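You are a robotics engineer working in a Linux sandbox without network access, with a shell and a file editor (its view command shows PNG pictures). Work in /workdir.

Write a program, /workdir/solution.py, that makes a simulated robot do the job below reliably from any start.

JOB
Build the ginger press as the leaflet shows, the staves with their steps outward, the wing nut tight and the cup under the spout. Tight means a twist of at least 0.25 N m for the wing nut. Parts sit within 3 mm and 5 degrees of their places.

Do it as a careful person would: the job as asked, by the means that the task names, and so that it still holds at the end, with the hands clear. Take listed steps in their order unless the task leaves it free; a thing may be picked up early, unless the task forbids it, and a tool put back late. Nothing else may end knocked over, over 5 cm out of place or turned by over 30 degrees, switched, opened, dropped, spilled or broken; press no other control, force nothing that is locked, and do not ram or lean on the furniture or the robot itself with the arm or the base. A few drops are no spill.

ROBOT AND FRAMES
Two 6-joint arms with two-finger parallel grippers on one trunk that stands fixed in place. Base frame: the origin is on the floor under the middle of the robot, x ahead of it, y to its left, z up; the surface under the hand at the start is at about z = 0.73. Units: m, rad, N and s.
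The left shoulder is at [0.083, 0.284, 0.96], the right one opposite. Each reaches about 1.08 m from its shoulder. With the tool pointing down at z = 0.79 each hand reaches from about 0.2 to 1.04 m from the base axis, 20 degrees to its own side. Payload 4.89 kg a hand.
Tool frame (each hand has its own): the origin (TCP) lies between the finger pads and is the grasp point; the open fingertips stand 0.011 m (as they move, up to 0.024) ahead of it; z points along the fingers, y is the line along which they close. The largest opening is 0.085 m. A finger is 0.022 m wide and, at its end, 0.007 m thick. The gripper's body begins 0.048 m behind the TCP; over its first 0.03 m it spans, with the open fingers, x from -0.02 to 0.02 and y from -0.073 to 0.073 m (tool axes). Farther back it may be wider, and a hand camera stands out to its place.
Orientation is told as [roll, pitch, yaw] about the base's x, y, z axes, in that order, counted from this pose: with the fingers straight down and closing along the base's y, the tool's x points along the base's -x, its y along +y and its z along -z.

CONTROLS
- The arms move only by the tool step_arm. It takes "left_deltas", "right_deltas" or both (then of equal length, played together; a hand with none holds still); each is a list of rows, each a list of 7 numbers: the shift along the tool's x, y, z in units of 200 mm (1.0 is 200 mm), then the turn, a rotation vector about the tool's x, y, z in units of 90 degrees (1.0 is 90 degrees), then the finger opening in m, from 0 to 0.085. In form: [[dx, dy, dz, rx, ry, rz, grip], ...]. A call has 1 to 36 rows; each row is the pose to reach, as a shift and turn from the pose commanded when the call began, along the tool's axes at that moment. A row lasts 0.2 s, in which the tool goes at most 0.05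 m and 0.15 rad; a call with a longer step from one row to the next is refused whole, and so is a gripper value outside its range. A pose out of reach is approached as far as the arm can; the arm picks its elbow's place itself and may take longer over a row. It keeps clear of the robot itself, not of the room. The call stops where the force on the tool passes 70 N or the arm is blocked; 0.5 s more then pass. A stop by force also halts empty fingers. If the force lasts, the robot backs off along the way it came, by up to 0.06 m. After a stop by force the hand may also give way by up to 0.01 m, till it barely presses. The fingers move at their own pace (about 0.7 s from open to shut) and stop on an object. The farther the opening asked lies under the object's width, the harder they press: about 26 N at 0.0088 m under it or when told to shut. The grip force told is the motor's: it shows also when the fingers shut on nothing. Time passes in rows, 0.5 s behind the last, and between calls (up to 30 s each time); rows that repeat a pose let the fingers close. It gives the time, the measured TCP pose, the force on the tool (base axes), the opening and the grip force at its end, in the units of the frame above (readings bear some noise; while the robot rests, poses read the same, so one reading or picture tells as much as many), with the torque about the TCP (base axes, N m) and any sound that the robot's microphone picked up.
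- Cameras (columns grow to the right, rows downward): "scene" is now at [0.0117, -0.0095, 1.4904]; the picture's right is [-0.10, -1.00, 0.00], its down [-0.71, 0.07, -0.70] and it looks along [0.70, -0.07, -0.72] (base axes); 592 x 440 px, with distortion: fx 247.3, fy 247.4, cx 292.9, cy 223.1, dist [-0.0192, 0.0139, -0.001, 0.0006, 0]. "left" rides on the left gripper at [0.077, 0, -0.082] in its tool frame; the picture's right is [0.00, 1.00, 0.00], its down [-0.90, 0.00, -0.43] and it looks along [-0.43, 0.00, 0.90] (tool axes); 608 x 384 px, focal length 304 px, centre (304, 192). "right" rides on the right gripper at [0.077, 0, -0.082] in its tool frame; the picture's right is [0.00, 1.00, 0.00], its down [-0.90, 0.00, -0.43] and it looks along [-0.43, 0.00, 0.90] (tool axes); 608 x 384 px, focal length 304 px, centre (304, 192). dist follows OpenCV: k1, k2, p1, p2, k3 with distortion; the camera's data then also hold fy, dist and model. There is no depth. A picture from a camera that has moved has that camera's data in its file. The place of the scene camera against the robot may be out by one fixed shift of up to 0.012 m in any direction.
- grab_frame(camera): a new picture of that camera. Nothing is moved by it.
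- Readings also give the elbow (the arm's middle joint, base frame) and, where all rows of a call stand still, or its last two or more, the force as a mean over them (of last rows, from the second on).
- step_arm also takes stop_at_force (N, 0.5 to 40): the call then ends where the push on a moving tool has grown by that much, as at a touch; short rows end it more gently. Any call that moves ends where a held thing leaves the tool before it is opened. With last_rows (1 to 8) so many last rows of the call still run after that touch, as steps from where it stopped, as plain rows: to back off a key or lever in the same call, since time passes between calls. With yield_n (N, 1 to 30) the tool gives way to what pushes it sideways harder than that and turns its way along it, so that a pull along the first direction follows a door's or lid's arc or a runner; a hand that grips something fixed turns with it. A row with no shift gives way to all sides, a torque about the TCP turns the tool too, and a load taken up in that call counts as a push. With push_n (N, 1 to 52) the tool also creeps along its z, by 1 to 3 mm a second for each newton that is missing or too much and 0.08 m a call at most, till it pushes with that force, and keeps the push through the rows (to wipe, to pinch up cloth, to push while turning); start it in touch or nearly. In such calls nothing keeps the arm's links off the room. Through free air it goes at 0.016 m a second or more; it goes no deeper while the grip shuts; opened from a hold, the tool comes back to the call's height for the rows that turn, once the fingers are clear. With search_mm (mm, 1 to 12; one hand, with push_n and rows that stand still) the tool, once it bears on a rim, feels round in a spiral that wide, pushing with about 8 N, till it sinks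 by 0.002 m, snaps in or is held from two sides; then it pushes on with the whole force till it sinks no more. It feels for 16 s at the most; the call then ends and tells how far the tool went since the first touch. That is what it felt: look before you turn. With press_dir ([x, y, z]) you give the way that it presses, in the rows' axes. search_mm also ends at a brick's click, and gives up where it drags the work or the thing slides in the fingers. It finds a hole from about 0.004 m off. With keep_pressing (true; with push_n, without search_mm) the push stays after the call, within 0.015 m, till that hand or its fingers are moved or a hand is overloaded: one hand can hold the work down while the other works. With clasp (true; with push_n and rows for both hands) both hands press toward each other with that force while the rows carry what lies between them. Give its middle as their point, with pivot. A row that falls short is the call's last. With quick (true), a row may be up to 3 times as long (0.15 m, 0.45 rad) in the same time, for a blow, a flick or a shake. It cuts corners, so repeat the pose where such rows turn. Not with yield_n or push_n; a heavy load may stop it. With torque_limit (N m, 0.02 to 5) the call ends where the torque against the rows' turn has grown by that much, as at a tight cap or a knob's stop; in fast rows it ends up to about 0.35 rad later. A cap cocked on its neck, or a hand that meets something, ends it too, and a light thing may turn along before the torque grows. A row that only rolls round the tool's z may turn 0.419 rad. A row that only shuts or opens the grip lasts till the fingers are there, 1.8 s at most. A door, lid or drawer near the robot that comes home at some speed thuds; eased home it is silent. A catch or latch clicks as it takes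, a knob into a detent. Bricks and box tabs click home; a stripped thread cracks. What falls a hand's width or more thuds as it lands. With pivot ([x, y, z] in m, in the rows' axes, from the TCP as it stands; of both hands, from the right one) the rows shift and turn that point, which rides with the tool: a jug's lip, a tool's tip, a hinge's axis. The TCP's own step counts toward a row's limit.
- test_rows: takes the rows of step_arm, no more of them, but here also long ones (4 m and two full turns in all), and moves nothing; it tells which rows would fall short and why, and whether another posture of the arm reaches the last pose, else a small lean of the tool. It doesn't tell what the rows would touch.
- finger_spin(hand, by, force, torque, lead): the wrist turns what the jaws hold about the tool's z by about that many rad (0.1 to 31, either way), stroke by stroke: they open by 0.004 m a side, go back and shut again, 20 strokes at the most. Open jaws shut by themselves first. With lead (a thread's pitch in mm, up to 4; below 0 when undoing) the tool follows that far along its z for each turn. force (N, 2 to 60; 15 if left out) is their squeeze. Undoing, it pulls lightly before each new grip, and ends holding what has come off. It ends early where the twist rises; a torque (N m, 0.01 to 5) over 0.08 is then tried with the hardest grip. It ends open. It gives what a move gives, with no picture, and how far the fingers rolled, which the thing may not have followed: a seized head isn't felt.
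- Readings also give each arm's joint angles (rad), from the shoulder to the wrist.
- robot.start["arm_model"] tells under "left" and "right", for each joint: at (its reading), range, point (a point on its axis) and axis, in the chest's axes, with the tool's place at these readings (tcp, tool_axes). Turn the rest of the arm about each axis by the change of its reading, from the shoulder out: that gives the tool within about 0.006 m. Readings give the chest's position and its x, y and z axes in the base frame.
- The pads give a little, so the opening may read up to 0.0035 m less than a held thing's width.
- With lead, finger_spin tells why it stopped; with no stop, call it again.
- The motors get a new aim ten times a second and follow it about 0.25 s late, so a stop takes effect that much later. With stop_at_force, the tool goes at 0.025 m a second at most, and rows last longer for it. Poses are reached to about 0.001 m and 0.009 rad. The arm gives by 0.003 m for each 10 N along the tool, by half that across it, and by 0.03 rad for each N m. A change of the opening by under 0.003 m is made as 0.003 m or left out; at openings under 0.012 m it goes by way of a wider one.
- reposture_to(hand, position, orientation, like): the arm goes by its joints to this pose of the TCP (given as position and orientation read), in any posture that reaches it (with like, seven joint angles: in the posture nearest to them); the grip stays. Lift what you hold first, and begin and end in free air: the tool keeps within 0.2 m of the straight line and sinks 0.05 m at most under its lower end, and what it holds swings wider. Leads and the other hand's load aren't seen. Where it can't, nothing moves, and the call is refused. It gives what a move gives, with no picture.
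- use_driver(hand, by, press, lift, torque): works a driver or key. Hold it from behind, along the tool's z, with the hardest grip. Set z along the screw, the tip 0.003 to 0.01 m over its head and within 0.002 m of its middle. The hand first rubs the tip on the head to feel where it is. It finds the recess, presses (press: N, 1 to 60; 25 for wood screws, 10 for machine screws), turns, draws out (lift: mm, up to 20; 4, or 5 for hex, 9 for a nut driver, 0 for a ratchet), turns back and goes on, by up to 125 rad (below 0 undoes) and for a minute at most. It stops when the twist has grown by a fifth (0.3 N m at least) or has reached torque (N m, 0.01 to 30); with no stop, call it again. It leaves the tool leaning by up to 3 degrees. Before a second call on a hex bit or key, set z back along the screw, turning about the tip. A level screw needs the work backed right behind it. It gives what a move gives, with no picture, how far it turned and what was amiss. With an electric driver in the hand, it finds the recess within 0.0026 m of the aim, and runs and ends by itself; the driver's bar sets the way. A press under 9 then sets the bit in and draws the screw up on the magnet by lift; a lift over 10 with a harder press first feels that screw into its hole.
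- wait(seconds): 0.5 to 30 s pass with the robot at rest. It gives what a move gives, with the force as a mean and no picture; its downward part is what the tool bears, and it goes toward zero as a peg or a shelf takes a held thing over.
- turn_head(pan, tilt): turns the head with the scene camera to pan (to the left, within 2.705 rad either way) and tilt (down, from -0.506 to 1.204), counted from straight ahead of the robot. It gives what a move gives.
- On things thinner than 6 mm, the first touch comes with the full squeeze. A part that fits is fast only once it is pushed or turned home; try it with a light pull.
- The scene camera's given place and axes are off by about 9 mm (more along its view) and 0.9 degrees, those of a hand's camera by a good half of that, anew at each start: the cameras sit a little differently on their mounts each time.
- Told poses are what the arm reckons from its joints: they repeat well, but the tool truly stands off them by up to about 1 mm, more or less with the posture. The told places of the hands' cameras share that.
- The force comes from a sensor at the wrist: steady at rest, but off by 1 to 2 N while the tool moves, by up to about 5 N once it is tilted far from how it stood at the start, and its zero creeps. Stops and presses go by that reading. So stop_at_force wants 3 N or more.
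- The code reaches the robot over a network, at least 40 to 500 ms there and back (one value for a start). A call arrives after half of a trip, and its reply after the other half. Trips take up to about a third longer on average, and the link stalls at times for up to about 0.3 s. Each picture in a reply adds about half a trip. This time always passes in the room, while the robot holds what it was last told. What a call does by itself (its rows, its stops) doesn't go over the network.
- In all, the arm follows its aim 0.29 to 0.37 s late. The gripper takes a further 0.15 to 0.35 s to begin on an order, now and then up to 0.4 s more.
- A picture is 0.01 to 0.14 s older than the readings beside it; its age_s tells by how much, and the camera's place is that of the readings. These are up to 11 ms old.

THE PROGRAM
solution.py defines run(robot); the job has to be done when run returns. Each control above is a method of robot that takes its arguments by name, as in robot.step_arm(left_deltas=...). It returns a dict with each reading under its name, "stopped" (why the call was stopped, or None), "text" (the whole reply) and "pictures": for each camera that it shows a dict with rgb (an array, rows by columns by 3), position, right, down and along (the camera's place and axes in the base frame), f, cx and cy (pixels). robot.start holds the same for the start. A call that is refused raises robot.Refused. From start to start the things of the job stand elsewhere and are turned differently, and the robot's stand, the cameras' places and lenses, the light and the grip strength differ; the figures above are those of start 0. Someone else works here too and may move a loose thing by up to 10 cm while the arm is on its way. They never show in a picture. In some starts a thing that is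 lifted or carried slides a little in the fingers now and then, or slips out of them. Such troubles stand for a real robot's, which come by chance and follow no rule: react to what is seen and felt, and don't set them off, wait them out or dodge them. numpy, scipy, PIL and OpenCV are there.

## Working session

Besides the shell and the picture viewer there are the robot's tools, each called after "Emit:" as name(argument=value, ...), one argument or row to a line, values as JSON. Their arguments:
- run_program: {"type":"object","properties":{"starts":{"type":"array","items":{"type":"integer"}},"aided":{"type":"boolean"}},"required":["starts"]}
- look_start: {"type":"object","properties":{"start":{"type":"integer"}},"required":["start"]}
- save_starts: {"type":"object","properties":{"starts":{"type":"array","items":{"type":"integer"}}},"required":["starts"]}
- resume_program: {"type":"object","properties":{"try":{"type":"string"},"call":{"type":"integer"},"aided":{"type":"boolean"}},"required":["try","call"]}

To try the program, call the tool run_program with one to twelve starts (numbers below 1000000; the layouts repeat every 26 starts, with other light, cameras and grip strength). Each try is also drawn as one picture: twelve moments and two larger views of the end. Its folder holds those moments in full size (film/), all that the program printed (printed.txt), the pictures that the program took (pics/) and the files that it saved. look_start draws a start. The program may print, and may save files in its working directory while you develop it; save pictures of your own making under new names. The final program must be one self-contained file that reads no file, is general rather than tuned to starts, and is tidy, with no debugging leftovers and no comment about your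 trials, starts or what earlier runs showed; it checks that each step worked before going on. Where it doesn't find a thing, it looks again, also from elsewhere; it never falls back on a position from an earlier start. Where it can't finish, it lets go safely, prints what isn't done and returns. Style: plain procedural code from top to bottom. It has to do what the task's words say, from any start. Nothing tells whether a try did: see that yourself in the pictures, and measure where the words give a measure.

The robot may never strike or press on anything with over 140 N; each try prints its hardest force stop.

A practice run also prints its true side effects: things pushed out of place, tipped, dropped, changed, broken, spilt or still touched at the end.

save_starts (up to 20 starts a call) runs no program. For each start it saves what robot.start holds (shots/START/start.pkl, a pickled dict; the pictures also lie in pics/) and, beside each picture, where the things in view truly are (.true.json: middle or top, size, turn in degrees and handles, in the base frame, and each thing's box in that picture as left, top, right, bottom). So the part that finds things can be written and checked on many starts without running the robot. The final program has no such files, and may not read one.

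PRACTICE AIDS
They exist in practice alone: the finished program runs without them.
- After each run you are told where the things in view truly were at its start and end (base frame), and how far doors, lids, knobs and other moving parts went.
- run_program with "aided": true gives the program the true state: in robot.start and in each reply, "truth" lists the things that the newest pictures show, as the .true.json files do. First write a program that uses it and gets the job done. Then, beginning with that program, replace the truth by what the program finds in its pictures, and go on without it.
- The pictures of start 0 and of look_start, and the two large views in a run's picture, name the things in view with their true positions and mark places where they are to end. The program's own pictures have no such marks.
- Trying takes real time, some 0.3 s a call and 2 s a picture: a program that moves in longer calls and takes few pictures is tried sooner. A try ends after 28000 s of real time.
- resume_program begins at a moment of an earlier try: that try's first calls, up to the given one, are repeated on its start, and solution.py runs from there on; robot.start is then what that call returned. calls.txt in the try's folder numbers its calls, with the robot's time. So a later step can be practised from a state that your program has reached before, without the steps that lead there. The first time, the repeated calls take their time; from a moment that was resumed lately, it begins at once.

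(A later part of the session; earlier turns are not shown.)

```bash
cd /workdir; cat src/p6_see.py
```

```text
# ---------------------------------------------------------------- finding the parts

LYING = (0.015, 0.015, 0.0003, 0.003, 0.003, 0.3)
RACKED = (0.0006, 0.0006, 0.0003, 0.008, 0.008, 0.03)
LEANING = (0.002, 0.002, 0.001, 0.1, 0.1, 0.1)
FALLEN = (0.005, 0.005, 0.005, 0.15, 0.15, 0.15)
MAP_STEP, DARK, ANY_COLOUR = 0.002, 0.16, (0, 200, 0.25)


def uncovered(view, things):
    """A mask of the pixels that show neither the hands nor any of the things."""
    height, width = view["rgb"].shape[:2]
    rays = rays_through(view, np.mgrid[1.5:height:4, 1.5:width:4].reshape(2, -1).T[:, ::-1])
    eye = view["camera"][:3, 3]
    free = np.isinf(first_hit(view["hands"], eye, rays, 0.003)) & np.isinf(first_hit(things, eye, rays, 0.004))
    return cv2.resize(np.float32(free).reshape(height // 4, width // 4), (width, height))


def table_map(job, view, z, things):
    """The picture as a map of the level z round the press: the grid, its log brightness and where that is to be seen."""
    xs, ys = job["press"][0, 3] + np.arange(-0.36, 0.42, MAP_STEP), np.arange(-0.8, 0.8, MAP_STEP)
    grid = np.stack(np.meshgrid(xs, ys, [z], indexing="ij"), -1)[:, :, 0]
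    pixels = np.clip(project(view, grid.reshape(-1, 3)), -10, 2000).reshape(len(xs), len(ys), 2)
    free = uncovered(view, things)
    free[[0, -1]], free[:, [0, -1]] = 0, 0
    return grid, sample(np.log(view["rgb"].mean(2) + 10), pixels), np.float32(sample(free, pixels) > 0.9)


def standing(job, *without):
    """The things that may hide a part."""
    return [item for item in room(job, *without) if item["model"] is not TABLE and item["model"] is not BOUND]


def is_over_table(job, point):
    return 0 < inland(job, point[0]) < 0.65 and abs(point[1] - job["press"][1, 3]) < HALF_TABLE


def find_leaflet(job, views):
    """Places the leaflet by its white lower edge; None if that doesn't show."""
    maps = [table_map(job, view, job["table z"], [job["fixtures"]["press"], job["fixtures"]["spindle"]]) for view in views]
    grid, steps, seen = maps[0][0], 0, 0
    for _, brightness, free in maps:
        free = free * np.roll(free, 3, 0) * np.roll(free, -3, 0)
        steps, seen = steps + np.clip(np.roll(brightness, -2, 0) - np.roll(brightness, 3, 0), 0, 0.25) * free, seen + free
    edge = np.float32((steps - 0.1 * seen) / (seen + 0.5))
    edge[grid[..., 0] < job["press"][0, 3] + 0.09] = 0
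    best = (0.0, None)
    for yaw in np.arange(-30, 30.1, 1.0) * DEG:
        kernel = np.zeros((141, 281), np.float32)
        along = np.arange(-130, 131)
        rows, columns = np.round([70 - along * np.sin(yaw), 140 + along * np.cos(yaw)]).astype(int)
        kernel[rows, columns] = np.where(np.abs(along) * MAP_STEP < 0.21, 1, -1)
        _, score, _, (column, row) = cv2.minMaxLoc(cv2.filter2D(edge, -1, kernel, borderType=cv2.BORDER_CONSTANT))
        best = max(best, (score, flat(*grid[row, column], yaw)), key=lambda entry: entry[0])
    return best[1] if best[0] > 6 else None


def patch_guesses(job, view, model, colour, ways, turns, things):
    """Poses for the patches of the colour that are about the model's size: for each way to lie, the turns that suit best."""
    mask = colour_mask(view, colour)
    patches = cv2.morphologyEx(np.uint8(mask * uncovered(view, things) > 0.5), cv2.MORPH_CLOSE, np.ones((3, 3)))
    _, _, stats, centres = cv2.connectedComponentsWithStats(patches)
    guesses = []
    for area, centre in zip(stats[1:, 4], centres[1:]):
        spot = on_level(view, centre, job["table z"] + model["middle"][2])[0]
        size = model["radius"] * view["f"] / ((spot - view["camera"][:3, 3]) @ view["camera"][:3, 2])
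        if not (0.15 * size ** 2 < area < 5 * size ** 2 and is_over_table(job, spot)):
            continue
        sight = window(view, thing(model, frame(spot - model["middle"])), things, mask)
        for number, way in enumerate(ways):
            spot = on_level(view, centre, job["table z"] + carry(way, model["middle"])[2])[0]
            options = [thing(model, flat(spot[0], spot[1], job["table z"], yaw) @ way)
                       for yaw in np.arange(0, 360 / (turns if number == 0 else 1), 15) * DEG]
            scores = np.array([overlap(view, item, *sight)[0] for item in options])
            guesses += [options[k] for k in np.argsort(-scores)[:2] if scores[k] > 0.3]
    return guesses


def ring_guesses(job, view, name, things, rise=0.0):
    """Poses for a hoop where the picture shows a circle of its size, turned so that its ears lie on edges."""
    model, z = KINDS[name]["model"], job["table z"] + rise
    grid, brightness, free = table_map(job, view, z + model["high"][2], things)
    slope = cv2.Sobel(brightness, cv2.CV_32F, 0, 1) + 1j * cv2.Sobel(brightness, cv2.CV_32F, 1, 0)
    lines = slope ** 2 / (np.abs(slope) ** 2 + 0.2) * free
    offsets = np.mgrid[-30:31, -30:31] * MAP_STEP
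    band = np.abs(np.hypot(*offsets) - model["high"][1] + 0.0023) < 0.004
    kernel = np.exp(2j * np.arctan2(offsets[1], offsets[0])) * band / band.sum()
    score = sum(cv2.filter2D(np.float32(pick(lines)), -1, np.float32(pick(kernel))) for pick in (np.real, np.imag))
    ears = model["edges"][(np.abs(model["edges"][:, 0]) > model["high"][1] + 0.003) & (model["edges"][:, 8] > 0)]
    guesses = []
    for _ in range(3):
        _, peak, _, (column, row) = cv2.minMaxLoc(score)
        if peak < 0.2:
            break
        score[max(row - 10, 0):row + 11, max(column - 10, 0):column + 11] = 0
        if not is_over_table(job, grid[row, column]):
            continue
        poses = [flat(*grid[row, column, :2], z, yaw) for yaw in np.arange(0, 180, 3) * DEG]
        strengths = []
        for pose in poses:
            cells = (carry(pose, ears[:, :3])[:, :2] - grid[0, 0, :2]) / MAP_STEP
            found = sample(np.float32(np.dstack([lines.real, lines.imag])), cells[:, ::-1]) @ (1, 1j)
            strengths.append(np.real(found / (ears[:, 9:12] @ pose[:2, :3].T @ (1, 1j)) ** 2).mean())
        guesses.append(thing(model, poses[np.argmax(strengths)]))
    return guesses


def hoop_evidence(views, item, blockers, dark, share):
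    """How sure a hoop is, by the share of its edges found; on the table its top must also be as dark or bright as it should."""
    share *= 1.4 if dark else 1.15
    if item.get("state") in ("held", "placed"):
        return share
    angles = np.arange(120) * 3 * DEG
    top = np.c_[np.cos(angles), np.sin(angles), 0 * angles] * (item["model"]["high"][1] - 0.0023) + 0.014 * UP
    top, shades = carry(item["pose"], top), []
    for view in views:
        seen = top[in_sight(view, top, blockers)]
        if len(seen):
            shades.extend(sample(view["light"][..., 1], project(view, seen)))
    return share if len(shades) > 8 and (np.median(shades) < DARK) == dark else 0.0


def turn_of_ears(views, hoop, blockers, widest):
    """The turn about its axis, up to widest degrees, that lays the hoop's ears best on the pictures' edges."""
    edges = hoop["model"]["edges"]
    ears = dict(hoop["model"], edges=edges[np.abs(edges[:, 0]) > hoop["model"]["high"][1] + 0.002])

    def score(turn):
        total = -4 * abs(turn)
        for view in views:
            _, pixels, normals, _ = visible_edges(view, thing(ears, hoop["pose"] @ flat(0, 0, 0, turn)), blockers)
            reach = max(1.2, 0.0012 * view["f"] / norm(middle_of(hoop) - view["camera"][:3, 3]))
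            if len(pixels):
                offsets, weights = find_edges(view["light"], pixels, normals, reach)
                total += (weights * (np.abs(offsets) < reach) - 0.35).sum()
        return total

    return max(np.arange(-widest, widest + 1, 2) * DEG, key=score)


def right_way_round(views, cup, blockers):
    """The cup as posed or end for end, whichever suits the pictures: only at its open end does the rim outshine the inside."""
    height, votes = cup["model"]["high"][2], 0.0
    for view in views:
        facing = unit(view["camera"][:3, 3] - middle_of(cup)) @ cup["pose"][:3, 2]
        rim, inside = (carry(cup["pose"], np.c_[circle(radius), np.full(32, height * (facing > 0))]) for radius in (0.0231, 0.0198))
        seen = in_sight(view, rim, blockers) & in_sight(view, inside, blockers)
        if abs(facing) > 0.3 and seen.sum() > 16:
            rim, inside = (sample(view["rgb"], project(view, points[seen])).max(1) + 8 for points in (rim, inside))
            votes += np.sign(facing) * np.clip(np.median(np.log(rim / inside)) - 0.2, -0.2, 0.2)
    return cup if votes >= 0 else dict(cup, pose=turned_over("cup", cup["pose"]))


def judge(views, name, item, blockers, spread=LYING, axes=None, reaches=(7, 4, 2.5, 1.5)):
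    """Fits a part to the pictures from a guess. Gives its pose and how sure that is, from 0 to about 1."""
    colour = KINDS[name]["colour"]
    guess, (item, share) = item["pose"], fit_pose(views, item, blockers, spread, colour, axes, reaches)
    if KINDS[name]["turns"] == ROUND:
        item = dict(item, pose=item["pose"] @ flat(0, 0, 0, -yaw_of(inverse(guess) @ item["pose"])))
    if name == "cup" and item.get("state") not in ("held", "placed"):
        item = right_way_round(views, item, blockers)
    if colour is not None:
        return item["pose"], float(np.sqrt(share * evidence(views, item, blockers, colour)))
    turn = turn_of_ears(views, item, blockers, 46 if spread is FALLEN else 24) if share > 0.25 else 0.0
    if abs(turn) > 3 * DEG:
        turned = dict(item, pose=item["pose"] @ flat(0, 0, 0, turn))
        item, share = fit_pose(views, turned, blockers, spread, None, axes, (2.5, 1.5))
    return item["pose"], hoop_evidence(views, item, blockers, name == "wide hoop", share)


def search(job, views, name, *without):
    """All poses at which the pictures show an unknown part of this kind, the surest first."""
    sort, things, found = KINDS[name], standing(job, *without), []
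    for view in views:
        if sort["colour"] is None:
            guesses = ring_guesses(job, view, name, things)
        else:
            guesses = patch_guesses(job, view, sort["model"], sort["colour"], sort["rests"], sort["turns"], things)
        for item in guesses:
            showing = [other for other in views if in_sight(other, middle_of(item)[None], things)[0] or other is view]
            item = fit_pose([view], item, things, LYING, sort["colour"], reaches=(7, 4))[0]
            pose, sureness = judge(showing, name, item, things)
            if sureness > 0.5 and distance(thing(sort["model"], pose), things, 0.0) > -0.003:
                found.append((sureness, pose))
    kept = []
    for _, pose in sorted(found, key=lambda entry: -entry[0]):
        item = thing(sort["model"], pose)
        if distance(item, kept, 0.0) > -0.001 and all(norm(middle_of(item) - middle_of(other)) > 0.008 for other in kept):
            kept.append(item)
    return [item["pose"] for item in kept]


def rack_with(holes):
    """The model of the rack with staves in these holes, their steps along its x."""
    return body(*RACK["solids"], *[solid for hole in holes for solid in stave(pose=RACK_HOLES[hole], step=0.003)])


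def beside_rack(job):
    return [item for item in standing(job) if item["model"] is not RACK and "hole" not in item]


def set_rack(job, pose):
    job["fixtures"]["rack"] = thing(RACK, pose)
    for item in job["parts"]:
        if "hole" in item:
            item.update(pose=pose @ RACK_HOLES[item["hole"]], state="loose")


def find_rack(job, views, holes):
    """The pose of the rack that has staves in these holes; None if it doesn't show."""
    model, things, found = rack_with(holes), beside_rack(job), []
    for view in views:
        for item in patch_guesses(job, view, model, RACK_COLOUR, rests(model, (0, 0)), 2, things)[:2]:
            item = fit_pose([view], item, things, LYING, RACK_COLOUR, reaches=(24, 12, 6))[0]
            showing = [other for other in views if in_sight(other, middle_of(item)[None], things)[0] or other is view]
            found.append((evidence(showing, item, things, RACK_COLOUR), item, showing))
    if not found:
        return None
    _, item, showing = max(found, key=lambda entry: entry[0])
    item = fit_pose(showing, item, things, LYING, RACK_COLOUR)[0]
    if evidence(showing, item, things, RACK_COLOUR) < 0.7:
        return None
    fits = [fit_pose(showing, thing(model, item["pose"] @ flat(0, 0, 0, yaw)), things, LYING, reaches=(2.5, 1.5))
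            for yaw in (0, np.pi)]
    return max(fits, key=lambda fit: fit[1])[0]["pose"]


def looks_like(view, name):
    """How much each pixel has the part's colour; the hoops have none, and are dark or bright."""
    if KINDS[name]["colour"] is not None:
        return colour_mask(view, KINDS[name]["colour"])
    return (1 - colour_mask(view, ANY_COLOUR)) * ((view["light"][..., 1] < DARK) == (name == "wide hoop"))


def votes(view, name, things, points):
    """For each point: 1 where the picture shows the part's colour and no known thing explains it, -1 where it shows another."""
    mask, eye = looks_like(view, name)[1::2, 1::2], view["camera"][:3, 3]
    rays = rays_through(view, np.mgrid[1:2 * mask.shape[0]:2, 1:2 * mask.shape[1]:2].reshape(2, -1).T[:, ::-1])
    depths = np.array([first_hit([item], eye, rays, 0.0015) for item in things])
    shades, explained = np.log(view["rgb"][1::2, 1::2].reshape(-1, 3) + 15), np.zeros(len(rays))
    for number, item in enumerate(things):
        own = (depths.argmin(0) == number) & np.isfinite(depths[number])
        if own.any():
            unlike = np.linalg.norm(shades[own] - np.median(shades[own], 0), axis=1)
            alike = item["model"] is LEAFLET or item.get("name") == name or (item["model"] is TABLE and name == "narrow hoop")
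            explained[own] = 1 if alike else np.clip(2.5 - unlike / 0.2, 0, 1)
    depth = np.minimum(np.minimum(depths.min(0), first_hit(view["hands"], eye, rays, 0.003)), 9)
    layers = np.dstack([mask * (2 - explained.reshape(mask.shape)) - 1, depth.reshape(mask.shape)])
    cells = np.floor(project(view, points) / 2).astype(int)
    inside = np.all((cells >= 0) & (cells < mask.shape[::-1]), axis=1)
    vote, depth = layers[cells[:, 1] * inside, cells[:, 0] * inside].T
    return vote * inside * ((points - eye) @ view["camera"][:3, 2] < depth)


def carved_guesses(job, views, name, things, spot):
    """Poses in which the part would fill the lumps of its colour that the pictures agree on round the spot."""
    step, dice, cells = 0.003, job["dice"], np.mgrid[0:120, 0:120, 0:64]
    corner, cloud = np.array([spot[0] - 0.18, spot[1] - 0.18, job["table z"] + 0.002]), filling(name) / step
    space = sum(votes(view, name, things + [job["fixtures"]["table"]], corner + step * cells.reshape(3, -1).T) for view in views)
    space = ndimage.gaussian_filter(np.maximum(space, 0.4 * space).reshape(cells.shape[1:]), 0.6)
    lumps, count = ndimage.label(space > 1.25)
    sizes, guesses = ndimage.sum(space, lumps, np.arange(1, count + 1)), []
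    for lump in [k + 1 for k in np.argsort(-sizes)[:8] if sizes[k] > 25]:
        turns = Rotation.random(8000, dice)
        middles = dice.choice(cells[:, lumps == lump].T, len(turns)) - turns.apply(dice.choice(cloud, len(turns)))
        for spread in (0.2, 0.15, 0.12, 0.07, 0.04, 0.0):
            points = middles[:, None] + cloud @ turns.as_matrix().transpose(0, 2, 1)
            scores = ndimage.map_coordinates(space, points.reshape(-1, 3).T, order=1, cval=-2).reshape(len(middles), -1)
            best = np.repeat(np.argsort(-scores.mean(1))[:20], 50)
            turns = Rotation.from_rotvec(dice.normal(0, spread, (len(best), 3))) * turns[best]
            middles = middles[best] + dice.normal(0, 8 * spread, (len(best), 3))
        guesses.append(frame(corner + step * middles[0], turns[0].as_rotvec()) @ frame(-KINDS[name]["model"]["middle"]))
    return guesses


def levelled(job, name, guess):
    """The pose nearest to the guess in which the part lies level on the table or on the rack."""
    sort = KINDS[name]
    turn, rest = min(((pose @ inverse(rest), rest) for pose in variants(name, guess) for rest in sort["rests"]),
                     key=lambda entry: tilt_of(entry[0]))
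    x, y, z = carry(guess, sort["model"]["middle"]) - carry(rest, sort["model"]["middle"])
    return flat(x, y, job["table z"] + RACK["high"][2] * (z > job["table z"] + RACK["high"][2] / 2), yaw_of(turn)) @ rest


def could_lie(job, item, pose):
    """Whether the part would touch something at this pose, yet lie in nothing but the rack's holes or the disc's slots."""
    posed, things = thing(item["model"], pose), room(job, item)
    fits_hole = item["name"] == "stave" and abs(pose[2, 2]) > 0.6
    solid = [other for other in things if not (fits_hole and (other["model"] is RACK or other["model"] is PRESS))]
    inner = carry(pose, filling(item["name"]) + item["model"]["middle"])
    shared = max(np.mean(gap(other["model"]["solids"], carry(inverse(other["pose"]), inner)) < 0) for other in solid)
    return distance(posed, things, 0.005) < 0.004 and distance(posed, solid, 0.0) > -0.004 and shared < 0.35


def jiggled(job, model, pose):
    """The pose shifted and turned by chance, so that the model's corners move by a few millimetres."""
    half, middle = (model["high"] - model["low"]) / 2, frame(model["middle"])
    turn = job["dice"].normal(0, 0.005 / np.sqrt(half @ half - half ** 2))
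    return pose @ middle @ frame(job["dice"].normal(0, 0.0015, 3), turn) @ inverse(middle)


def identify(job, views, item, guesses):
    """The best fit of the part, lying in any way, near one of the guessed poses: its pose and how sure that is."""
    name, things, best = item["name"], standing(job, item), (None, 0.0)
    for _ in range(3):
        rough = [judge(views, name, dict(item, pose=guess), things, FALLEN) for guess in guesses]
        rough.sort(key=lambda fit: -fit[1] - 0.1 * could_lie(job, item, fit[0]))
        for (guess, _), swap in product(rough[:3], lookalikes(name)):
            guess = top_up(name, guess @ swap)
            for start, spread, bonus in ((guess, FALLEN, 0.0), (levelled(job, name, guess), LYING, 0.05)):
                pose, sureness = judge(views, name, dict(item, pose=start), things, spread)
                if sureness + bonus > best[1] and could_lie(job, item, pose):
                    best = (pose, sureness + bonus)
        say("    identify", name, len(guesses), round(best[1], 2))
        if not 0.35 < best[1] < 0.72:
            break
        guesses = [jiggled(job, item["model"], best[0]) for _ in range(16)]
    return best


def without_rack(job, view):
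    """The view with the rack's own brown taken out of its colours, since it would pass for a stave's."""
    brown = colour_mask(view, RACK_COLOUR) > 0.5
    covered = uncovered(view, []) - uncovered(view, [item for item in room(job) if item["model"] is RACK]) > 0.5
    if np.sum(brown & covered) < 400:
        return view
    yellower = view["hue"] - np.median(view["hue"][brown & covered])
    unlike = np.clip(np.maximum(yellower - 4, -20 - yellower) / 3, 0, 1)
    return dict(view, saturation=view["saturation"] * np.where(covered, unlike, 1))


def refit_neighbours(job, views, item, spot):
    """Corrects the poses of the racked staves round the spot that a falling part has pushed aslant."""
    for other in parts_in(job, "loose"):
        if other is item or "hole" not in other or norm((middle_of(other) - spot)[:2]) > 0.15:
            continue
        things = standing(job, other)
        fits = [judge(views, "stave", dict(other, pose=other["pose"] @ frame(turn=turn)), things, LEANING, other["pose"])
                for turn in [np.zeros(3)] + [8 * DEG * level(angle * DEG) for angle in range(0, 360, 45)]]
        upright = judge(views, "stave", other, things, RACKED, reaches=(2.5, 1.5))[1]
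        pose, sureness = max(fits, key=lambda fit: fit[1])
        if sureness > max(upright + 0.1, 0.55) and tilt_of(pose) > 3 * DEG:
            say("    aslant", other["hole"], round(upright, 2), round(sureness, 2), round(tilt_of(pose) / DEG, 1))
            other["pose"] = pose
            del other["hole"]


def search_round(job, views, item, spot, radius, guesses, enough):
    """Looks in pictures from several sides for a part that may have fallen on or against something near the spot."""
    views = [without_rack(job, view) for view in views]
    refit_neighbours(job, views, item, spot)
    things = standing(job, item)
    found = carved_guesses(job, views, item["name"], things, spot)
    if KINDS[item["name"]]["colour"] is None:
        found += [guess["pose"] for view in views for rise in (0, 0.012, 0.025)
                  for guess in ring_guesses(job, view, item["name"], things, rise)]
    found = [pose for pose in guesses + found if norm((middle_of(dict(item, pose=pose)) - spot)[:2]) < radius]
    pose, sureness = identify(job, views, item, found)
    item.update(dict(pose=pose, state="loose") if sureness > enough else dict(state="lost"))
    say("  search_round", item["name"], item["state"], round(sureness, 2), pose is not None and (middle_of(dict(item, pose=pose)).round(4).tolist(), pose[2, :3].round(2).tolist(), round(yaw_of(pose) / DEG)))


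def bare_table(job, views):
    """Spots in front of and beside the press that have nothing round them but bare table and known things."""
    seen, strange = 0, 0
    for view in views:
        grid, brightness, free = table_map(job, view, job["table z"], standing(job))
        seen, strange = seen + free, strange + free * (np.abs(brightness - np.median(brightness[free > 0])) > 0.7)
    clutter = cv2.morphologyEx(np.uint8(strange > 0.7 * seen), cv2.MORPH_OPEN, np.ones((9, 9)))
    bare = cv2.distanceTransform(1 - clutter, cv2.DIST_L2, 3) * MAP_STEP > 0.06
    bare &= (inland(job, grid[..., 0]) > 0.065) & (grid[..., 0] < job["press"][0, 3] + 0.095) & (np.abs(grid[..., 1]) < 0.36)
    return grid[4::10, ::10][bare[4::10, ::10]]


def survey(job, hand, twist=0.0):
    """Pictures of this hand's half of the table; twist turns the viewpoints, to see it from elsewhere."""
    (x, y), side, views = job["press"][:2, 3], HANDS[hand], []
    for spot, heading, slant, roll, reach in (((x + 0.15, y), -65, 30, -45, 0.42), ((x + 0.1, 0.36 * side), 0, 15, 0, 0.4),
                                              ((x - 0.12, 0.36 * side), 0, 5, 0, 0.4), ((x - 0.15, 0.06 * side), -20, 10, 0, 0.36)):
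        pose = viewpoint(job, hand, np.array([*spot, job["table z"]]), heading * DEG * side + twist,
                         slant * DEG + abs(twist) / 3, roll * DEG * side, reach)
        if pose is not None:
            go(job, hand, pose)
            views.append(take_view(job, hand))
    return views


def parts_in(job, state):
    return [item for item in job["parts"] if item["state"] == state]


def take_stock(job, views):
    """Checks the loose parts against new pictures, and looks on the table in them for the lost ones."""
    if any("hole" in item for item in parts_in(job, "lost")):
        rack = find_rack(job, views, [item["hole"] for item in job["parts"] if "hole" in item])
        if rack is not None:
            set_rack(job, rack)
    for item in parts_in(job, "loose"):
        things, points = standing(job, item), carry(item["pose"], item["model"]["points"])
        showing = [view for view in views if "hole" not in item and in_sight(view, points, things).mean() > 0.8]
        if showing and judge(showing, item["name"], item, things)[1] < 0.35:
            item["state"] = "lost"
    for name in KINDS:
        missing = [item for item in parts_in(job, "lost") if item["name"] == name and "hole" not in item]
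        found = [pose for pose in (search(job, views, name) if missing else ())
                 if all(norm(pose[:3, 3] - decoy) > 0.03 for item in missing for decoy in item.get("decoys", ()))]
        for item, pose in zip(missing, found):
            item.update(pose=pose, state="loose")


def look_at(job, spot, turn, slant, reach):
    """A picture of the spot, from the nearer hand if it can, turned aside from its bearing; none if neither can."""
    for hand in sorted(HANDS, key=lambda side: -spot[1] * HANDS[side]):
        job["grip"][hand] = FULL_OPENING
        pose = viewpoint(job, hand, spot, bearing(hand, spot) + turn * DEG, slant * DEG, 0.0, reach)
        if pose is not None:
            go(job, hand, pose)
            return [take_view(job, hand)]
    return []


def look_round(job, item, spot):
    """Looks for a lost part round the spot, from more and more sides."""
    spot, views = np.array([*spot[:2], job["table z"] + 0.02]), []
    for turn, slant in ((0, 15), (-60, 35), (60, 35), (0, 45), (-110, 30), (110, 30)):
        if item["state"] == "lost":
            views += look_at(job, spot, turn, slant, 0.32)
            take_stock(job, views[-2:])
        if item["state"] == "lost" and "hole" not in item and len(views) >= 3:
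            over_goal = [shifted(item["goal"], UP * rise) for rise in np.arange(0, 0.08, 0.008) if "goal" in item]
            search_round(job, views, item, spot, 0.22, over_goal, 0.64 - 0.03 * len(views))


def inspect(job, item):
    """Looks closely at a part from three sides, to make sure how it lies and which way round."""
    spot = middle_of(item)
    views = [view for turn, slant in ((-65, 50), (0, 20), (65, 50)) for view in look_at(job, spot, turn, slant, 0.19)]
    if len(views) > 1:
        search_round(job, views, item, spot, 0.05, [item["pose"]], 0.47)


def look_for_lost(job):
    """Looks for the lost parts: first round where they were last, then over the whole table and from other sides."""
    missing = [(item, item["pose"]) for item in parts_in(job, "lost") if item["pose"] is not None]
    for item, _ in missing:
        look_round(job, item, middle_of(item))
    for twist in (0, 40 * DEG, -40 * DEG):
        for hand in HANDS:
            if parts_in(job, "lost"):
                job["grip"][hand] = FULL_OPENING
                take_stock(job, survey(job, hand, twist))
    for item in parts_in(job, "lost"):
        for aside in (0, 0.2, -0.2):
            look_round(job, item, job["press"][:3, 3] + (-0.08, aside, 0))
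    if parts_in(job, "lost"):
        raise Unfinished("not found: " + ", ".join(sorted({item["name"] for item in parts_in(job, "lost")})))
    for item, last_pose in missing:
        if "hole" not in item:
            inspect(job, item)
        if item["state"] == "lost":
            item.update(decoys=item.get("decoys", []) + [item["pose"][:3, 3]], pose=last_pose)
    if parts_in(job, "lost"):
        raise Setback("what was seen from afar is another thing")


def get_bearings(job):
    """Finds the press, calibrates both hand cameras on it and finds the leaflet, the rack and all parts."""
    find_press(job)
    ahead = flat(job["press"][0, 3], 0, job["table z"])
    job["fixtures"].update(unexplored=thing(body(box(-0.4, 0.4, -0.8, 0.8, 0, 0.09, step=1)), ahead),
                           leaflet=thing(body(box(0.18, 0.4, -0.8, 0.8, 0, 0.3, step=1)), ahead))
    views = []
    for hand in HANDS:
        calibrate(job, hand, first=not views)
        views += survey(job, hand)
    del job["fixtures"]["unexplored"]
    leaflet = find_leaflet(job, views)
    if leaflet is not None:
        job["fixtures"]["leaflet"] = thing(LEAFLET, leaflet)
    take_stock(job, views)
    look_for_lost(job)
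    job["bare spots"] = bare_table(job, views)
```

```bash
cd /workdir; cat src/p7_plan.py
```

```text
# ---------------------------------------------------------------- planning

HOVER, SHUT, RUN_UP = 0.05, 0.003, 0.006
LEAST_CLEARANCE, AMPLE_CLEARANCE = 0.0012, 0.006
# Fingers that point farther to the arm's own side than this sine bring the hand against the forearm.
MOST_OUTWARD = 0.73


def variants(name, pose):
    """All poses in which the part looks as it does at this one."""
    turns = KINDS[name]["turns"]
    return np.array([pose @ flat(0, 0, 0, 2 * np.pi * k / turns) for k in range(turns)])


def seat(name, pose, way, entry=0.0, drops=(0.0015,), push=4.0, on_press=True):
    """A place for a part.

    way: offsets from it that lead there, the first in free air. entry: the height over it at which the part
    enters a narrow opening. drops: heights over it from which the part may be let go. push: the force to enter with.
    """
    return dict(name=name, poses=variants(name, pose), way=[np.array(offset, float) for offset in way], entry=entry,
                drops=drops, push=push, on_press=on_press)


def press_seats(press):
    """The parts' places, in the leaflet's order."""
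    def stacked(name, z):
        return seat(name, press @ flat(0, 0, z, 90 * DEG), [UP * (SPINDLE_TOP - z + 0.008)], SPINDLE_TOP - z, (0.0015, 0.006))

    seats = [stacked("puck", 0.0), stacked("puck", 0.02)]
    seats += [seat("stave", press @ slot_pose(number) @ flat(0, 0, -SLOT_DEPTH), [UP * 0.088], SLOT_DEPTH,
                   (0.0015, 0.006, 0.0085, 0.0105), 9.0) for number in (9, 0, 8, 1, 2, 7, 3, 6, 4, 5)]
    seats += [seat("wide hoop", press @ flat(0, 0, 0, 90 * DEG), [UP * 0.122, UP * 0.074], 0.044, (0.002, 0.005)),
              seat("narrow hoop", press @ flat(0, 0, 0.044, 90 * DEG), [UP * 0.078, UP * 0.03], 0.02)]
    seats += [stacked("plate", 0.04), stacked("block", 0.068), stacked("washer", 0.0843)]
    nut = seat("wing nut", press @ flat(0, 0, NUT_START), [UP * 0.012], SPINDLE_TOP - NUT_START, (-0.001,))
    seats += [dict(nut, poses=np.array([press @ flat(0, 0, NUT_START, yaw) for yaw in np.arange(0, 360, 10) * DEG]))]
    out = -0.05 * press[:3, 1]
    return seats + [seat("cup", press @ frame(CUP_REST), [out + UP * 0.05, out + UP * 0.007, UP * 0.007], 0.004)]


@lru_cache(maxsize=None)
def holds(name):
    """All ways to hold a part: the tool's poses in the part's frame, the widths between the pads and the costs."""
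    rows = []
    for point, axis, width, cost in KINDS[name]["grips"]:
        for sign in (1,) if KINDS[name]["turns"] == ROUND and not axis[2] else (1, -1):
            closing, ahead = sign * np.array(axis, float), np.array([0, 1.0, 0]) if axis[2] else -UP
            square = frame(point)
            square[:3, :3] = np.c_[np.cross(closing, ahead), closing, ahead]
            for angle in np.arange(0, 360, 15) * DEG:
                for aside in (0, 0.006, -0.006):
                    grasp = square @ frame(turn=(0, angle, 0)) @ frame((aside, 0, 0.004 - fingertip(width)))
                    behind_fingers = carry(inverse(grasp), KINDS[name]["model"]["middle"])[0] < -0.045
                    rows.append((grasp, width, cost + 100 * abs(aside) + 1.0 * behind_fingers))
    return [np.array(column) for column in zip(*rows)]


def awkwardness(job, hand, tools, widths, way):
    """The cost of each tool pose for this hand; infinite where it, or the way to it, is out of the question."""
    arms = [posture(hand, tools + frame(offset) - np.eye(4)) for offset in (np.zeros(3), way)]
    spare, roll = np.minimum(*(arm["spare"] for arm in arms)), np.maximum(*(np.abs(arm["roll"]) for arm in arms))
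    rise = tools[..., 2, :]
    lean = np.arccos(np.clip(-rise[..., 2], -1, 1))
    lowest = rise[..., 3] + fingertip(widths) * rise[..., 2] - 0.011 * np.abs(rise[..., 0]) - widths / 2 * np.abs(rise[..., 1])
    possible = ((spare > 0.007) & (spare < 0.5) & (roll < ROLL_LIMIT - 0.15) & (lean < 71 * DEG)
                & (np.abs(rise[..., 1]) < 0.65) & (lowest > job["table z"] + LEAST_CLEARANCE))
    possible &= HANDS[hand] * dot(tools[..., :3, 2], np.cross(UP, arms[0]["ahead"])) < MOST_OUTWARD
    for pose in job["out of reach"][hand]:
        possible &= np.linalg.norm((tools - pose) * (0.2, 0.2, 0.2, 1), axis=(-2, -1)) > 0.12
    cost = (lean / (40 * DEG)) ** 2 + 25 * np.maximum(0.035 - spare, 0) + 0.1 * roll + 2 * np.abs(rise[..., 1])
    cost += 3.0 * (lean > 62 * DEG)
    return np.where(possible, cost, np.inf)


def sweep(tool, opening, offsets, things, least, limit=AMPLE_CLEARANCE):
    """How near the hand comes to the things along these offsets from a pose; it stops looking once under least."""
    for first, last in zip(offsets, offsets[1:] + offsets[-1:]):
        for offset in np.linspace(first, last, int(norm(last - first) / 0.015) + 1, endpoint=False):
            limit = distance(hand_at(shifted(tool, offset), opening), things, limit)
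            if limit < least:
                return limit
    return limit


def tightness(clearance):
    return 0.003 / clearance - 0.003 / AMPLE_CLEARANCE if clearance >= LEAST_CLEARANCE else np.inf


def openings(width):
    """Openings that let a part of this width in or out, each with its cost."""
    return [(float(np.clip(width + more, 0.0125, FULL_OPENING)), cost) for more, cost in ((0.018, 0), (0.011, 0.15), (0.006, 0.4))]


def is_on_press(job, item):
    points = carry(inverse(job["press"]) @ item["pose"], item["model"]["points"])
    return bool(((np.hypot(*points[:, :2].T) < DISC_RADIUS) & (points[:, 2] > 0)).any())


def way_up(job, item):
    """The lift that frees the part from where it lies: on the press, to over the spindle."""
    lowest = carry(item["pose"], item["model"]["points"])[:, 2].min() - job["press"][2, 3]
    return UP * max(HOVER, is_on_press(job, item) * (SPINDLE_TOP + 0.008 - lowest))


def check_take(job, hand, item, tool, width):
    """The cost for the nearness of other things when the part is taken at this tool pose, and the opening to come with."""
    things, way, best = room(job, item), [np.zeros(3), way_up(job, item)], (np.inf, None)
    closed = sweep(tool, width, way[:1], things, LEAST_CLEARANCE)
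    if closed < LEAST_CLEARANCE or sweep(tool, width + 0.004, way[:1], [item], 0.0002, 0.0002) < 0.0002:
        return best
    for opening, cost in openings(width)[:2] if arm_is_clear(hand, tool, things) else ():
        if cost + tightness(closed) < best[0] and sweep(tool, opening, way, [item], 0.002, 0.002) >= 0.002:
            best = min(best, (cost + tightness(sweep(tool, opening, way, things, LEAST_CLEARANCE, closed)), opening),
                       key=lambda entry: entry[0])
    return best


def check_put(job, hand, item, place, goal, tool, width):
    """The cost for the nearness of other things when the part is put at goal; the height and the opening to let go with."""
    things, best = room(job, item), (np.inf, None)
    for drop in place["drops"]:
        way = [UP * drop] + place["way"][::-1]
        closed = sweep(tool, width, way[:1], things, LEAST_CLEARANCE)
        for opening, cost in openings(width):
            cost += 40 * drop
            if cost + tightness(closed) < best[0]:
                cost += tightness(sweep(tool, opening, way, things, LEAST_CLEARANCE, closed))
                if cost < best[0] and sweep(tool, opening, way, [thing(item["model"], goal)], 0.001, 0.001) >= 0.001:
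                    best = (cost, (drop, opening))
    return best if best[1] and arm_is_clear(hand, tool, things) else (np.inf, None)


def cheapest(costs, tables, check, patience=4000):
    """The cheapest column with one row from each table. An entry's cost grows by what check tells, once it is looked at.

    Gives the total, the column and each table's row with check's details; None if nothing is possible.
    """
    details, failures, totals = {}, [0] * len(tables), costs + sum(table.min(0) for table in tables)
    for _ in range(patience):
        column = int(totals.argmin())
        if np.isinf(totals[column]):
            break
        entries = [(number, int(table[:, column].argmin()), column) for number, table in enumerate(tables)]
        unchecked = [entry for entry in entries if entry not in details]
        if not unchecked:
            return totals[column], column, [(entry[1], details[entry]) for entry in entries]
        number, row, _ = max(unchecked, key=lambda entry: failures[entry[0]])
        more, details[number, row, column] = check(number, row, column)
        failures[number] += np.isinf(more)
        tables[number][row, column] += more
        totals[column] = costs[column] + sum(table[:, column].min() for table in tables)
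    return None


def plan(job, item, places, hand=None):
    """The best way for one hand to bring the part to one of the places; None if there is none.

    With a hand given, it is the way for the part as that hand holds it now. The more tries a step has taken, the more
    chance has a say in the grip.
    """
    if hand is None:
        grasps, widths, costs = holds(item["name"])
        hands, chance = list(HANDS), np.clip(0.7 * (job["tries"] - 3), 0, 3)
        costs = np.tile(costs, 2) + np.repeat(job["dice"].uniform(0, chance, len(costs) // 3), 6)
    else:
        grasps, widths, costs = inverse(item["in hand"])[None], np.array([item["width"]]), np.zeros(1)
        hands = [hand]
    goals = [(place, pose) for place in places for pose in place["poses"]]
    starts = variants(item["name"], item["pose"])
    if item["name"] in REVERSIBLE and tilt_of(item["pose"]) > 1.0:
        starts = np.concatenate([starts, turned_over(item["name"], starts)])
    tools = [np.array([pose for _, pose in goals])[:, None] @ grasps] + ([starts[:, None] @ grasps] if hand is None else [])
    tables = [np.hstack([awkwardness(job, side, poses, widths, way) for side in hands])
              for poses, way in zip(tools, (places[0]["way"][0], way_up(job, item)))]
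    tables[0] += np.array([[place.get("cost", 0.0)] for place, _ in goals])

    def check(table, row, column):
        side, hold = hands[column // len(grasps)], column % len(grasps)
        if table == 0:
            return check_put(job, side, item, *goals[row], tools[0][row, hold], widths[hold])
        return check_take(job, side, item, tools[1][row, hold], widths[hold])

    found = cheapest(costs, tables, check)
    if found is None:
        return None
    cost, column, ((row, (drop, release)), *taking) = found
    hold = column % len(grasps)
    step = dict(item=item, cost=cost, hand=hands[column // len(grasps)], place=goals[row][0], goal=goals[row][1],
                drop=drop, release=release)
    for row, opening in taking:
        step.update(start=starts[row], grasp=grasps[hold], width=widths[hold], opening=opening)
    return step


def handy_spots(job, item):
    """A few spots near both hands where the table is bare and there is room round the part, the handiest first."""
    spots = job["bare spots"]
    points = np.vstack([carry(other["pose"], other["model"]["points"][::5]) for other in standing(job)])
    free = np.array([np.hypot(*(points - spot)[:, :2].T).min() for spot in spots]) - item["model"]["radius"]
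    far = np.max([np.linalg.norm(spots - shoulder(hand), axis=1) for hand in HANDS], axis=0)
    costs = (5 * np.maximum(far - 0.85, 0) + 25 * np.maximum(0.05 - free, 0)
             + 14 * np.maximum(0.14 - inland(job, spots[:, 0]), 0))
    chosen = []
    for k in np.argsort(costs):
        if free[k] > 0.015 and len(chosen) < 6 and all(norm(spots[k] - spot) > 0.07 for spot, _ in chosen):
            chosen.append((spots[k], costs[k]))
    return chosen


def table_seats(job, item, rest, heading):
    """Places on the table for the part to lie in this way; upright, those turned toward the heading are the better.

    Their costs vary a little by chance, so that a place which led nowhere isn't chosen over and over.
    """
    upright, places = rest[2, 2] > 0.99, []
    period = 2 * np.pi / (KINDS[item["name"]]["turns"] if upright else 1)
    for spot, cost in handy_spots(job, item):
        for yaw in np.arange(0, period - 0.01, 30 * DEG):
            extra = upright * 0.4 * abs(wrap(yaw, period)) + job["dice"].uniform(0, 0.5)
            places.append(dict(seat(item["name"], flat(*spot, heading + yaw) @ rest, [UP * 0.04], drops=(0.0,), on_press=False),
                               cost=cost + extra))
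    return places


def set_down(job, item, heading, hand=None):
    """A plan that puts the part on the table, as nearly upright as can be; None if there is none."""
    sort = KINDS[item["name"]]
    for rest in sorted(sort["rests"] + sort["tipped"], key=tilt_of):
        places = table_seats(job, item, rest, heading)
        step = plan(job, item, places, hand) if places else None
        if step is not None:
            return dict(step, topples=any(rest is pose for pose in sort["tipped"]))
    return None


def next_plan(job, place):
    """The plan that brings a part to the place or, where one grip won't do, to a better place on the table.

    A stave that is out of the rack goes before those in it, and must do so if it lies on the press; one that leans
    goes before the one it leans on.
    """
    loose = sorted((item for item in parts_in(job, "loose") if item["name"] == place["name"]),
                   key=lambda item: norm(item["pose"][:2, 3] - job["press"][:2, 3]))
    free, racked = [item for item in loose if "hole" not in item], [item for item in loose if "hole" in item]
    if any(is_on_press(job, item) for item in free):
        racked = []
    ready = [item for item in free if tilt_of(item["pose"]) < 1.0]
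    for items, direct in ((ready, True), (free, False), (racked[:3], True), (racked[3:], True), (racked, False)):
        steps = [plan(job, item, [place]) if direct else set_down(job, item, yaw_of(place["poses"][0])) for item in items]
        if any(steps):
            return min(filter(None, steps), key=lambda step: step["cost"] - 10 * direct * tilt_of(step["item"]["pose"]))
    return None


def can_be_taken(job, item, pose):
    """Whether a hand could take the part if it lay at this pose."""
    grasps, widths, costs = holds(item["name"])
    moved, tools = dict(item, pose=pose), variants(item["name"], pose)[:, None] @ grasps
    job = dict(job, parts=[moved if other is item else other for other in job["parts"]])
    return any(cheapest(costs, [awkwardness(job, hand, tools, widths, way_up(job, moved))],
                        lambda _, row, column: check_take(job, hand, moved, tools[row, column], widths[column]), 200)
               for hand in HANDS)


def roomy_shifts(job, item):
    """Level shifts along which the part would slide freely and stay on the table, those that win most room first."""
    things, points = standing(job, item), carry(item["pose"], item["model"]["points"][::8])
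    clutter = np.vstack([carry(other["pose"], other["model"]["points"][::3]) for other in things])
    clutter = clutter[clutter[:, 2] > job["table z"] + 0.004, :2]
    shifts, from_edge = [], inland(job, points[:, 0].min())
    wedged = distance(thing(item["model"], shifted(item["pose"], 0.002 * UP)), things, 0.0)
    for angle in np.arange(0, 360, 15) * DEG:
        for length in (0.012, 0.025, 0.045, 0.065, 0.09):
            shift = length * level(angle)
            moved = thing(item["model"], shifted(item["pose"], shift + 0.002 * UP))
            if from_edge + shift[0] < min(from_edge - 0.002, 0.06) or distance(moved, things, 0.0) < wedged - 0.001:
                break
            free = np.minimum(np.linalg.norm((points + shift)[:, None, :2] - clutter, axis=2).min(1), 0.05).mean()
            far = max(min(norm(middle_of(moved) - shoulder(hand)) for hand in HANDS), 0.85)
            if length > 0.02:
                shifts.append((free - 0.05 * length - 0.15 * far + job["dice"].uniform(0, 0.003), shift))
    return [shift for _, shift in sorted(shifts, key=lambda entry: -entry[0])]


def top_spots(item):
    """Spots on the part's top for a fingertip to bear on, each with a cost for lying off the middle or at an edge."""
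    points, spots = carry(item["pose"], item["model"]["points"]), []
    top = points[points[:, 2] > points[:, 2].max() - 0.003]
    for reach, cost in ((0.018, 0.0), (0.005, 0.7)):
        for point in top:
            spot = top[np.linalg.norm(top - point, axis=1) < reach].mean(0)
            if all(norm(spot - other) > 0.012 or other_cost < cost for other, other_cost in spots):
                spots.append((spot, cost))
    return [(spot, cost + 20 * norm((spot - middle_of(item))[:2])) for spot, cost in spots]


def rear_spots(item, ahead):
    """Spots just behind the part and over its underside for a fingertip to push from, each with a cost for lying aside."""
    side, middle = np.cross(UP, ahead), middle_of(item)
    points, spots = carry(item["pose"], item["model"]["points"]) - middle, []
    for aside in (0, 0.6 * (points @ side).max(), 0.6 * (points @ side).min()):
        strip = points[np.abs(points @ side - aside) < 0.012]
        spot = middle + aside * side + ((strip @ ahead).min() - RUN_UP) * ahead + (strip[:, 2].min() + 0.003) * UP
        spots.append((spot, 100 * abs(aside)))
    return spots


def fingertip_holds(job, item, ahead):
    """Some of the easiest hands and tool poses with which the shut fingers press on the part in this direction alone."""
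    corners = np.c_[rectangle(-0.011, 0.011, -0.0085, 0.0085), np.full(4, fingertip(SHUT))]
    things, lift, turns, found = room(job, item), way_up(job, item), [], []
    for lean, heading, roll in product(range(0, 61, 15), range(0, 360, 30), range(0, 360, 90)):
        turn = leaning(np.zeros(3), np.arctan2(ahead[1], ahead[0]) + heading * DEG, lean * DEG) @ flat(0, 0, 0, roll * DEG)
        tips = carry(turn, corners)
        leading = tips[tips @ ahead > (tips @ ahead).max() - 0.001]
        if lean or not roll:
            turns.append((shifted(turn, -np.r_[leading.mean(0)[:2], tips[:, 2].min()]), 0.7 * (len(leading) < 2)))
    spots = top_spots(item) if ahead[2] else rear_spots(item, ahead)
    tools, costs = map(np.array, zip(*[(shifted(turn, spot), cost + more) for spot, cost in spots for turn, more in turns]))
    costs = np.array([costs + awkwardness(job, hand, tools, SHUT, lift) for hand in HANDS]).ravel()
    for k in np.argsort(costs + job["dice"].uniform(0, 1, len(costs)))[:np.isfinite(costs).sum()]:
        hand, tool = list(HANDS)[k // len(tools)], tools[k % len(tools)]
        clearance = sweep(tool, SHUT, [-0.001 * UP, lift], things, 0.0015)
        if (clearance >= 0.0015 and arm_is_clear(hand, tool, things)
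                and sweep(tool, SHUT, [-0.003 * ahead * bool(ahead[2]), lift], [item], 0.001, 0.001) >= 0.001):
            found.append((costs[k] + tightness(clearance), hand, tool))
        if len(found) == 40:
            break
    return [entry[1:] for entry in sorted(found, key=lambda entry: entry[0])]


def plan_shove(job, item):
    """A way to push the part into the open, or to drag it there from above; None if there is none.

    Gives the hand, its first pose, its shift and whether it is a drag. A shift after which the part can be taken is preferred.
    """
    things, lift, shifts, known, shoves = room(job, item), way_up(job, item), roomy_shifts(job, item), {}, []
    for drags in (False, True) if job["tries"] % 3 else (True, False):
        enough = len(shoves) + 20
        for shift in shifts:
            ahead = -UP if drags else unit(shift).round(6)
            if tuple(ahead) not in known:
                known[tuple(ahead)] = fingertip_holds(job, item, ahead)
            travel = shift + RUN_UP * ahead * (not drags)
            way = [share * travel for share in (1, 0.75, 0.5, 0.25)] + [travel + lift, travel]
            for hand, tool in known[tuple(ahead)]:
                if (reachable(hand, np.array([shifted(tool, offset) for offset in way]), 0.007).all()
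                        and sweep(tool, SHUT, way, things, 0.0015, 0.0015) >= 0.0015
                        and arm_is_clear(hand, shifted(tool, travel), things)):
                    shoves.append((hand, tool, travel, drags))
                    if can_be_taken(job, item, shifted(item["pose"], shift)):
                        return shoves[-1]
                    break
            if len(shoves) == enough:
                break
    return max(shoves, key=lambda shove: norm(shove[2]) * job["dice"].uniform(), default=None)
```

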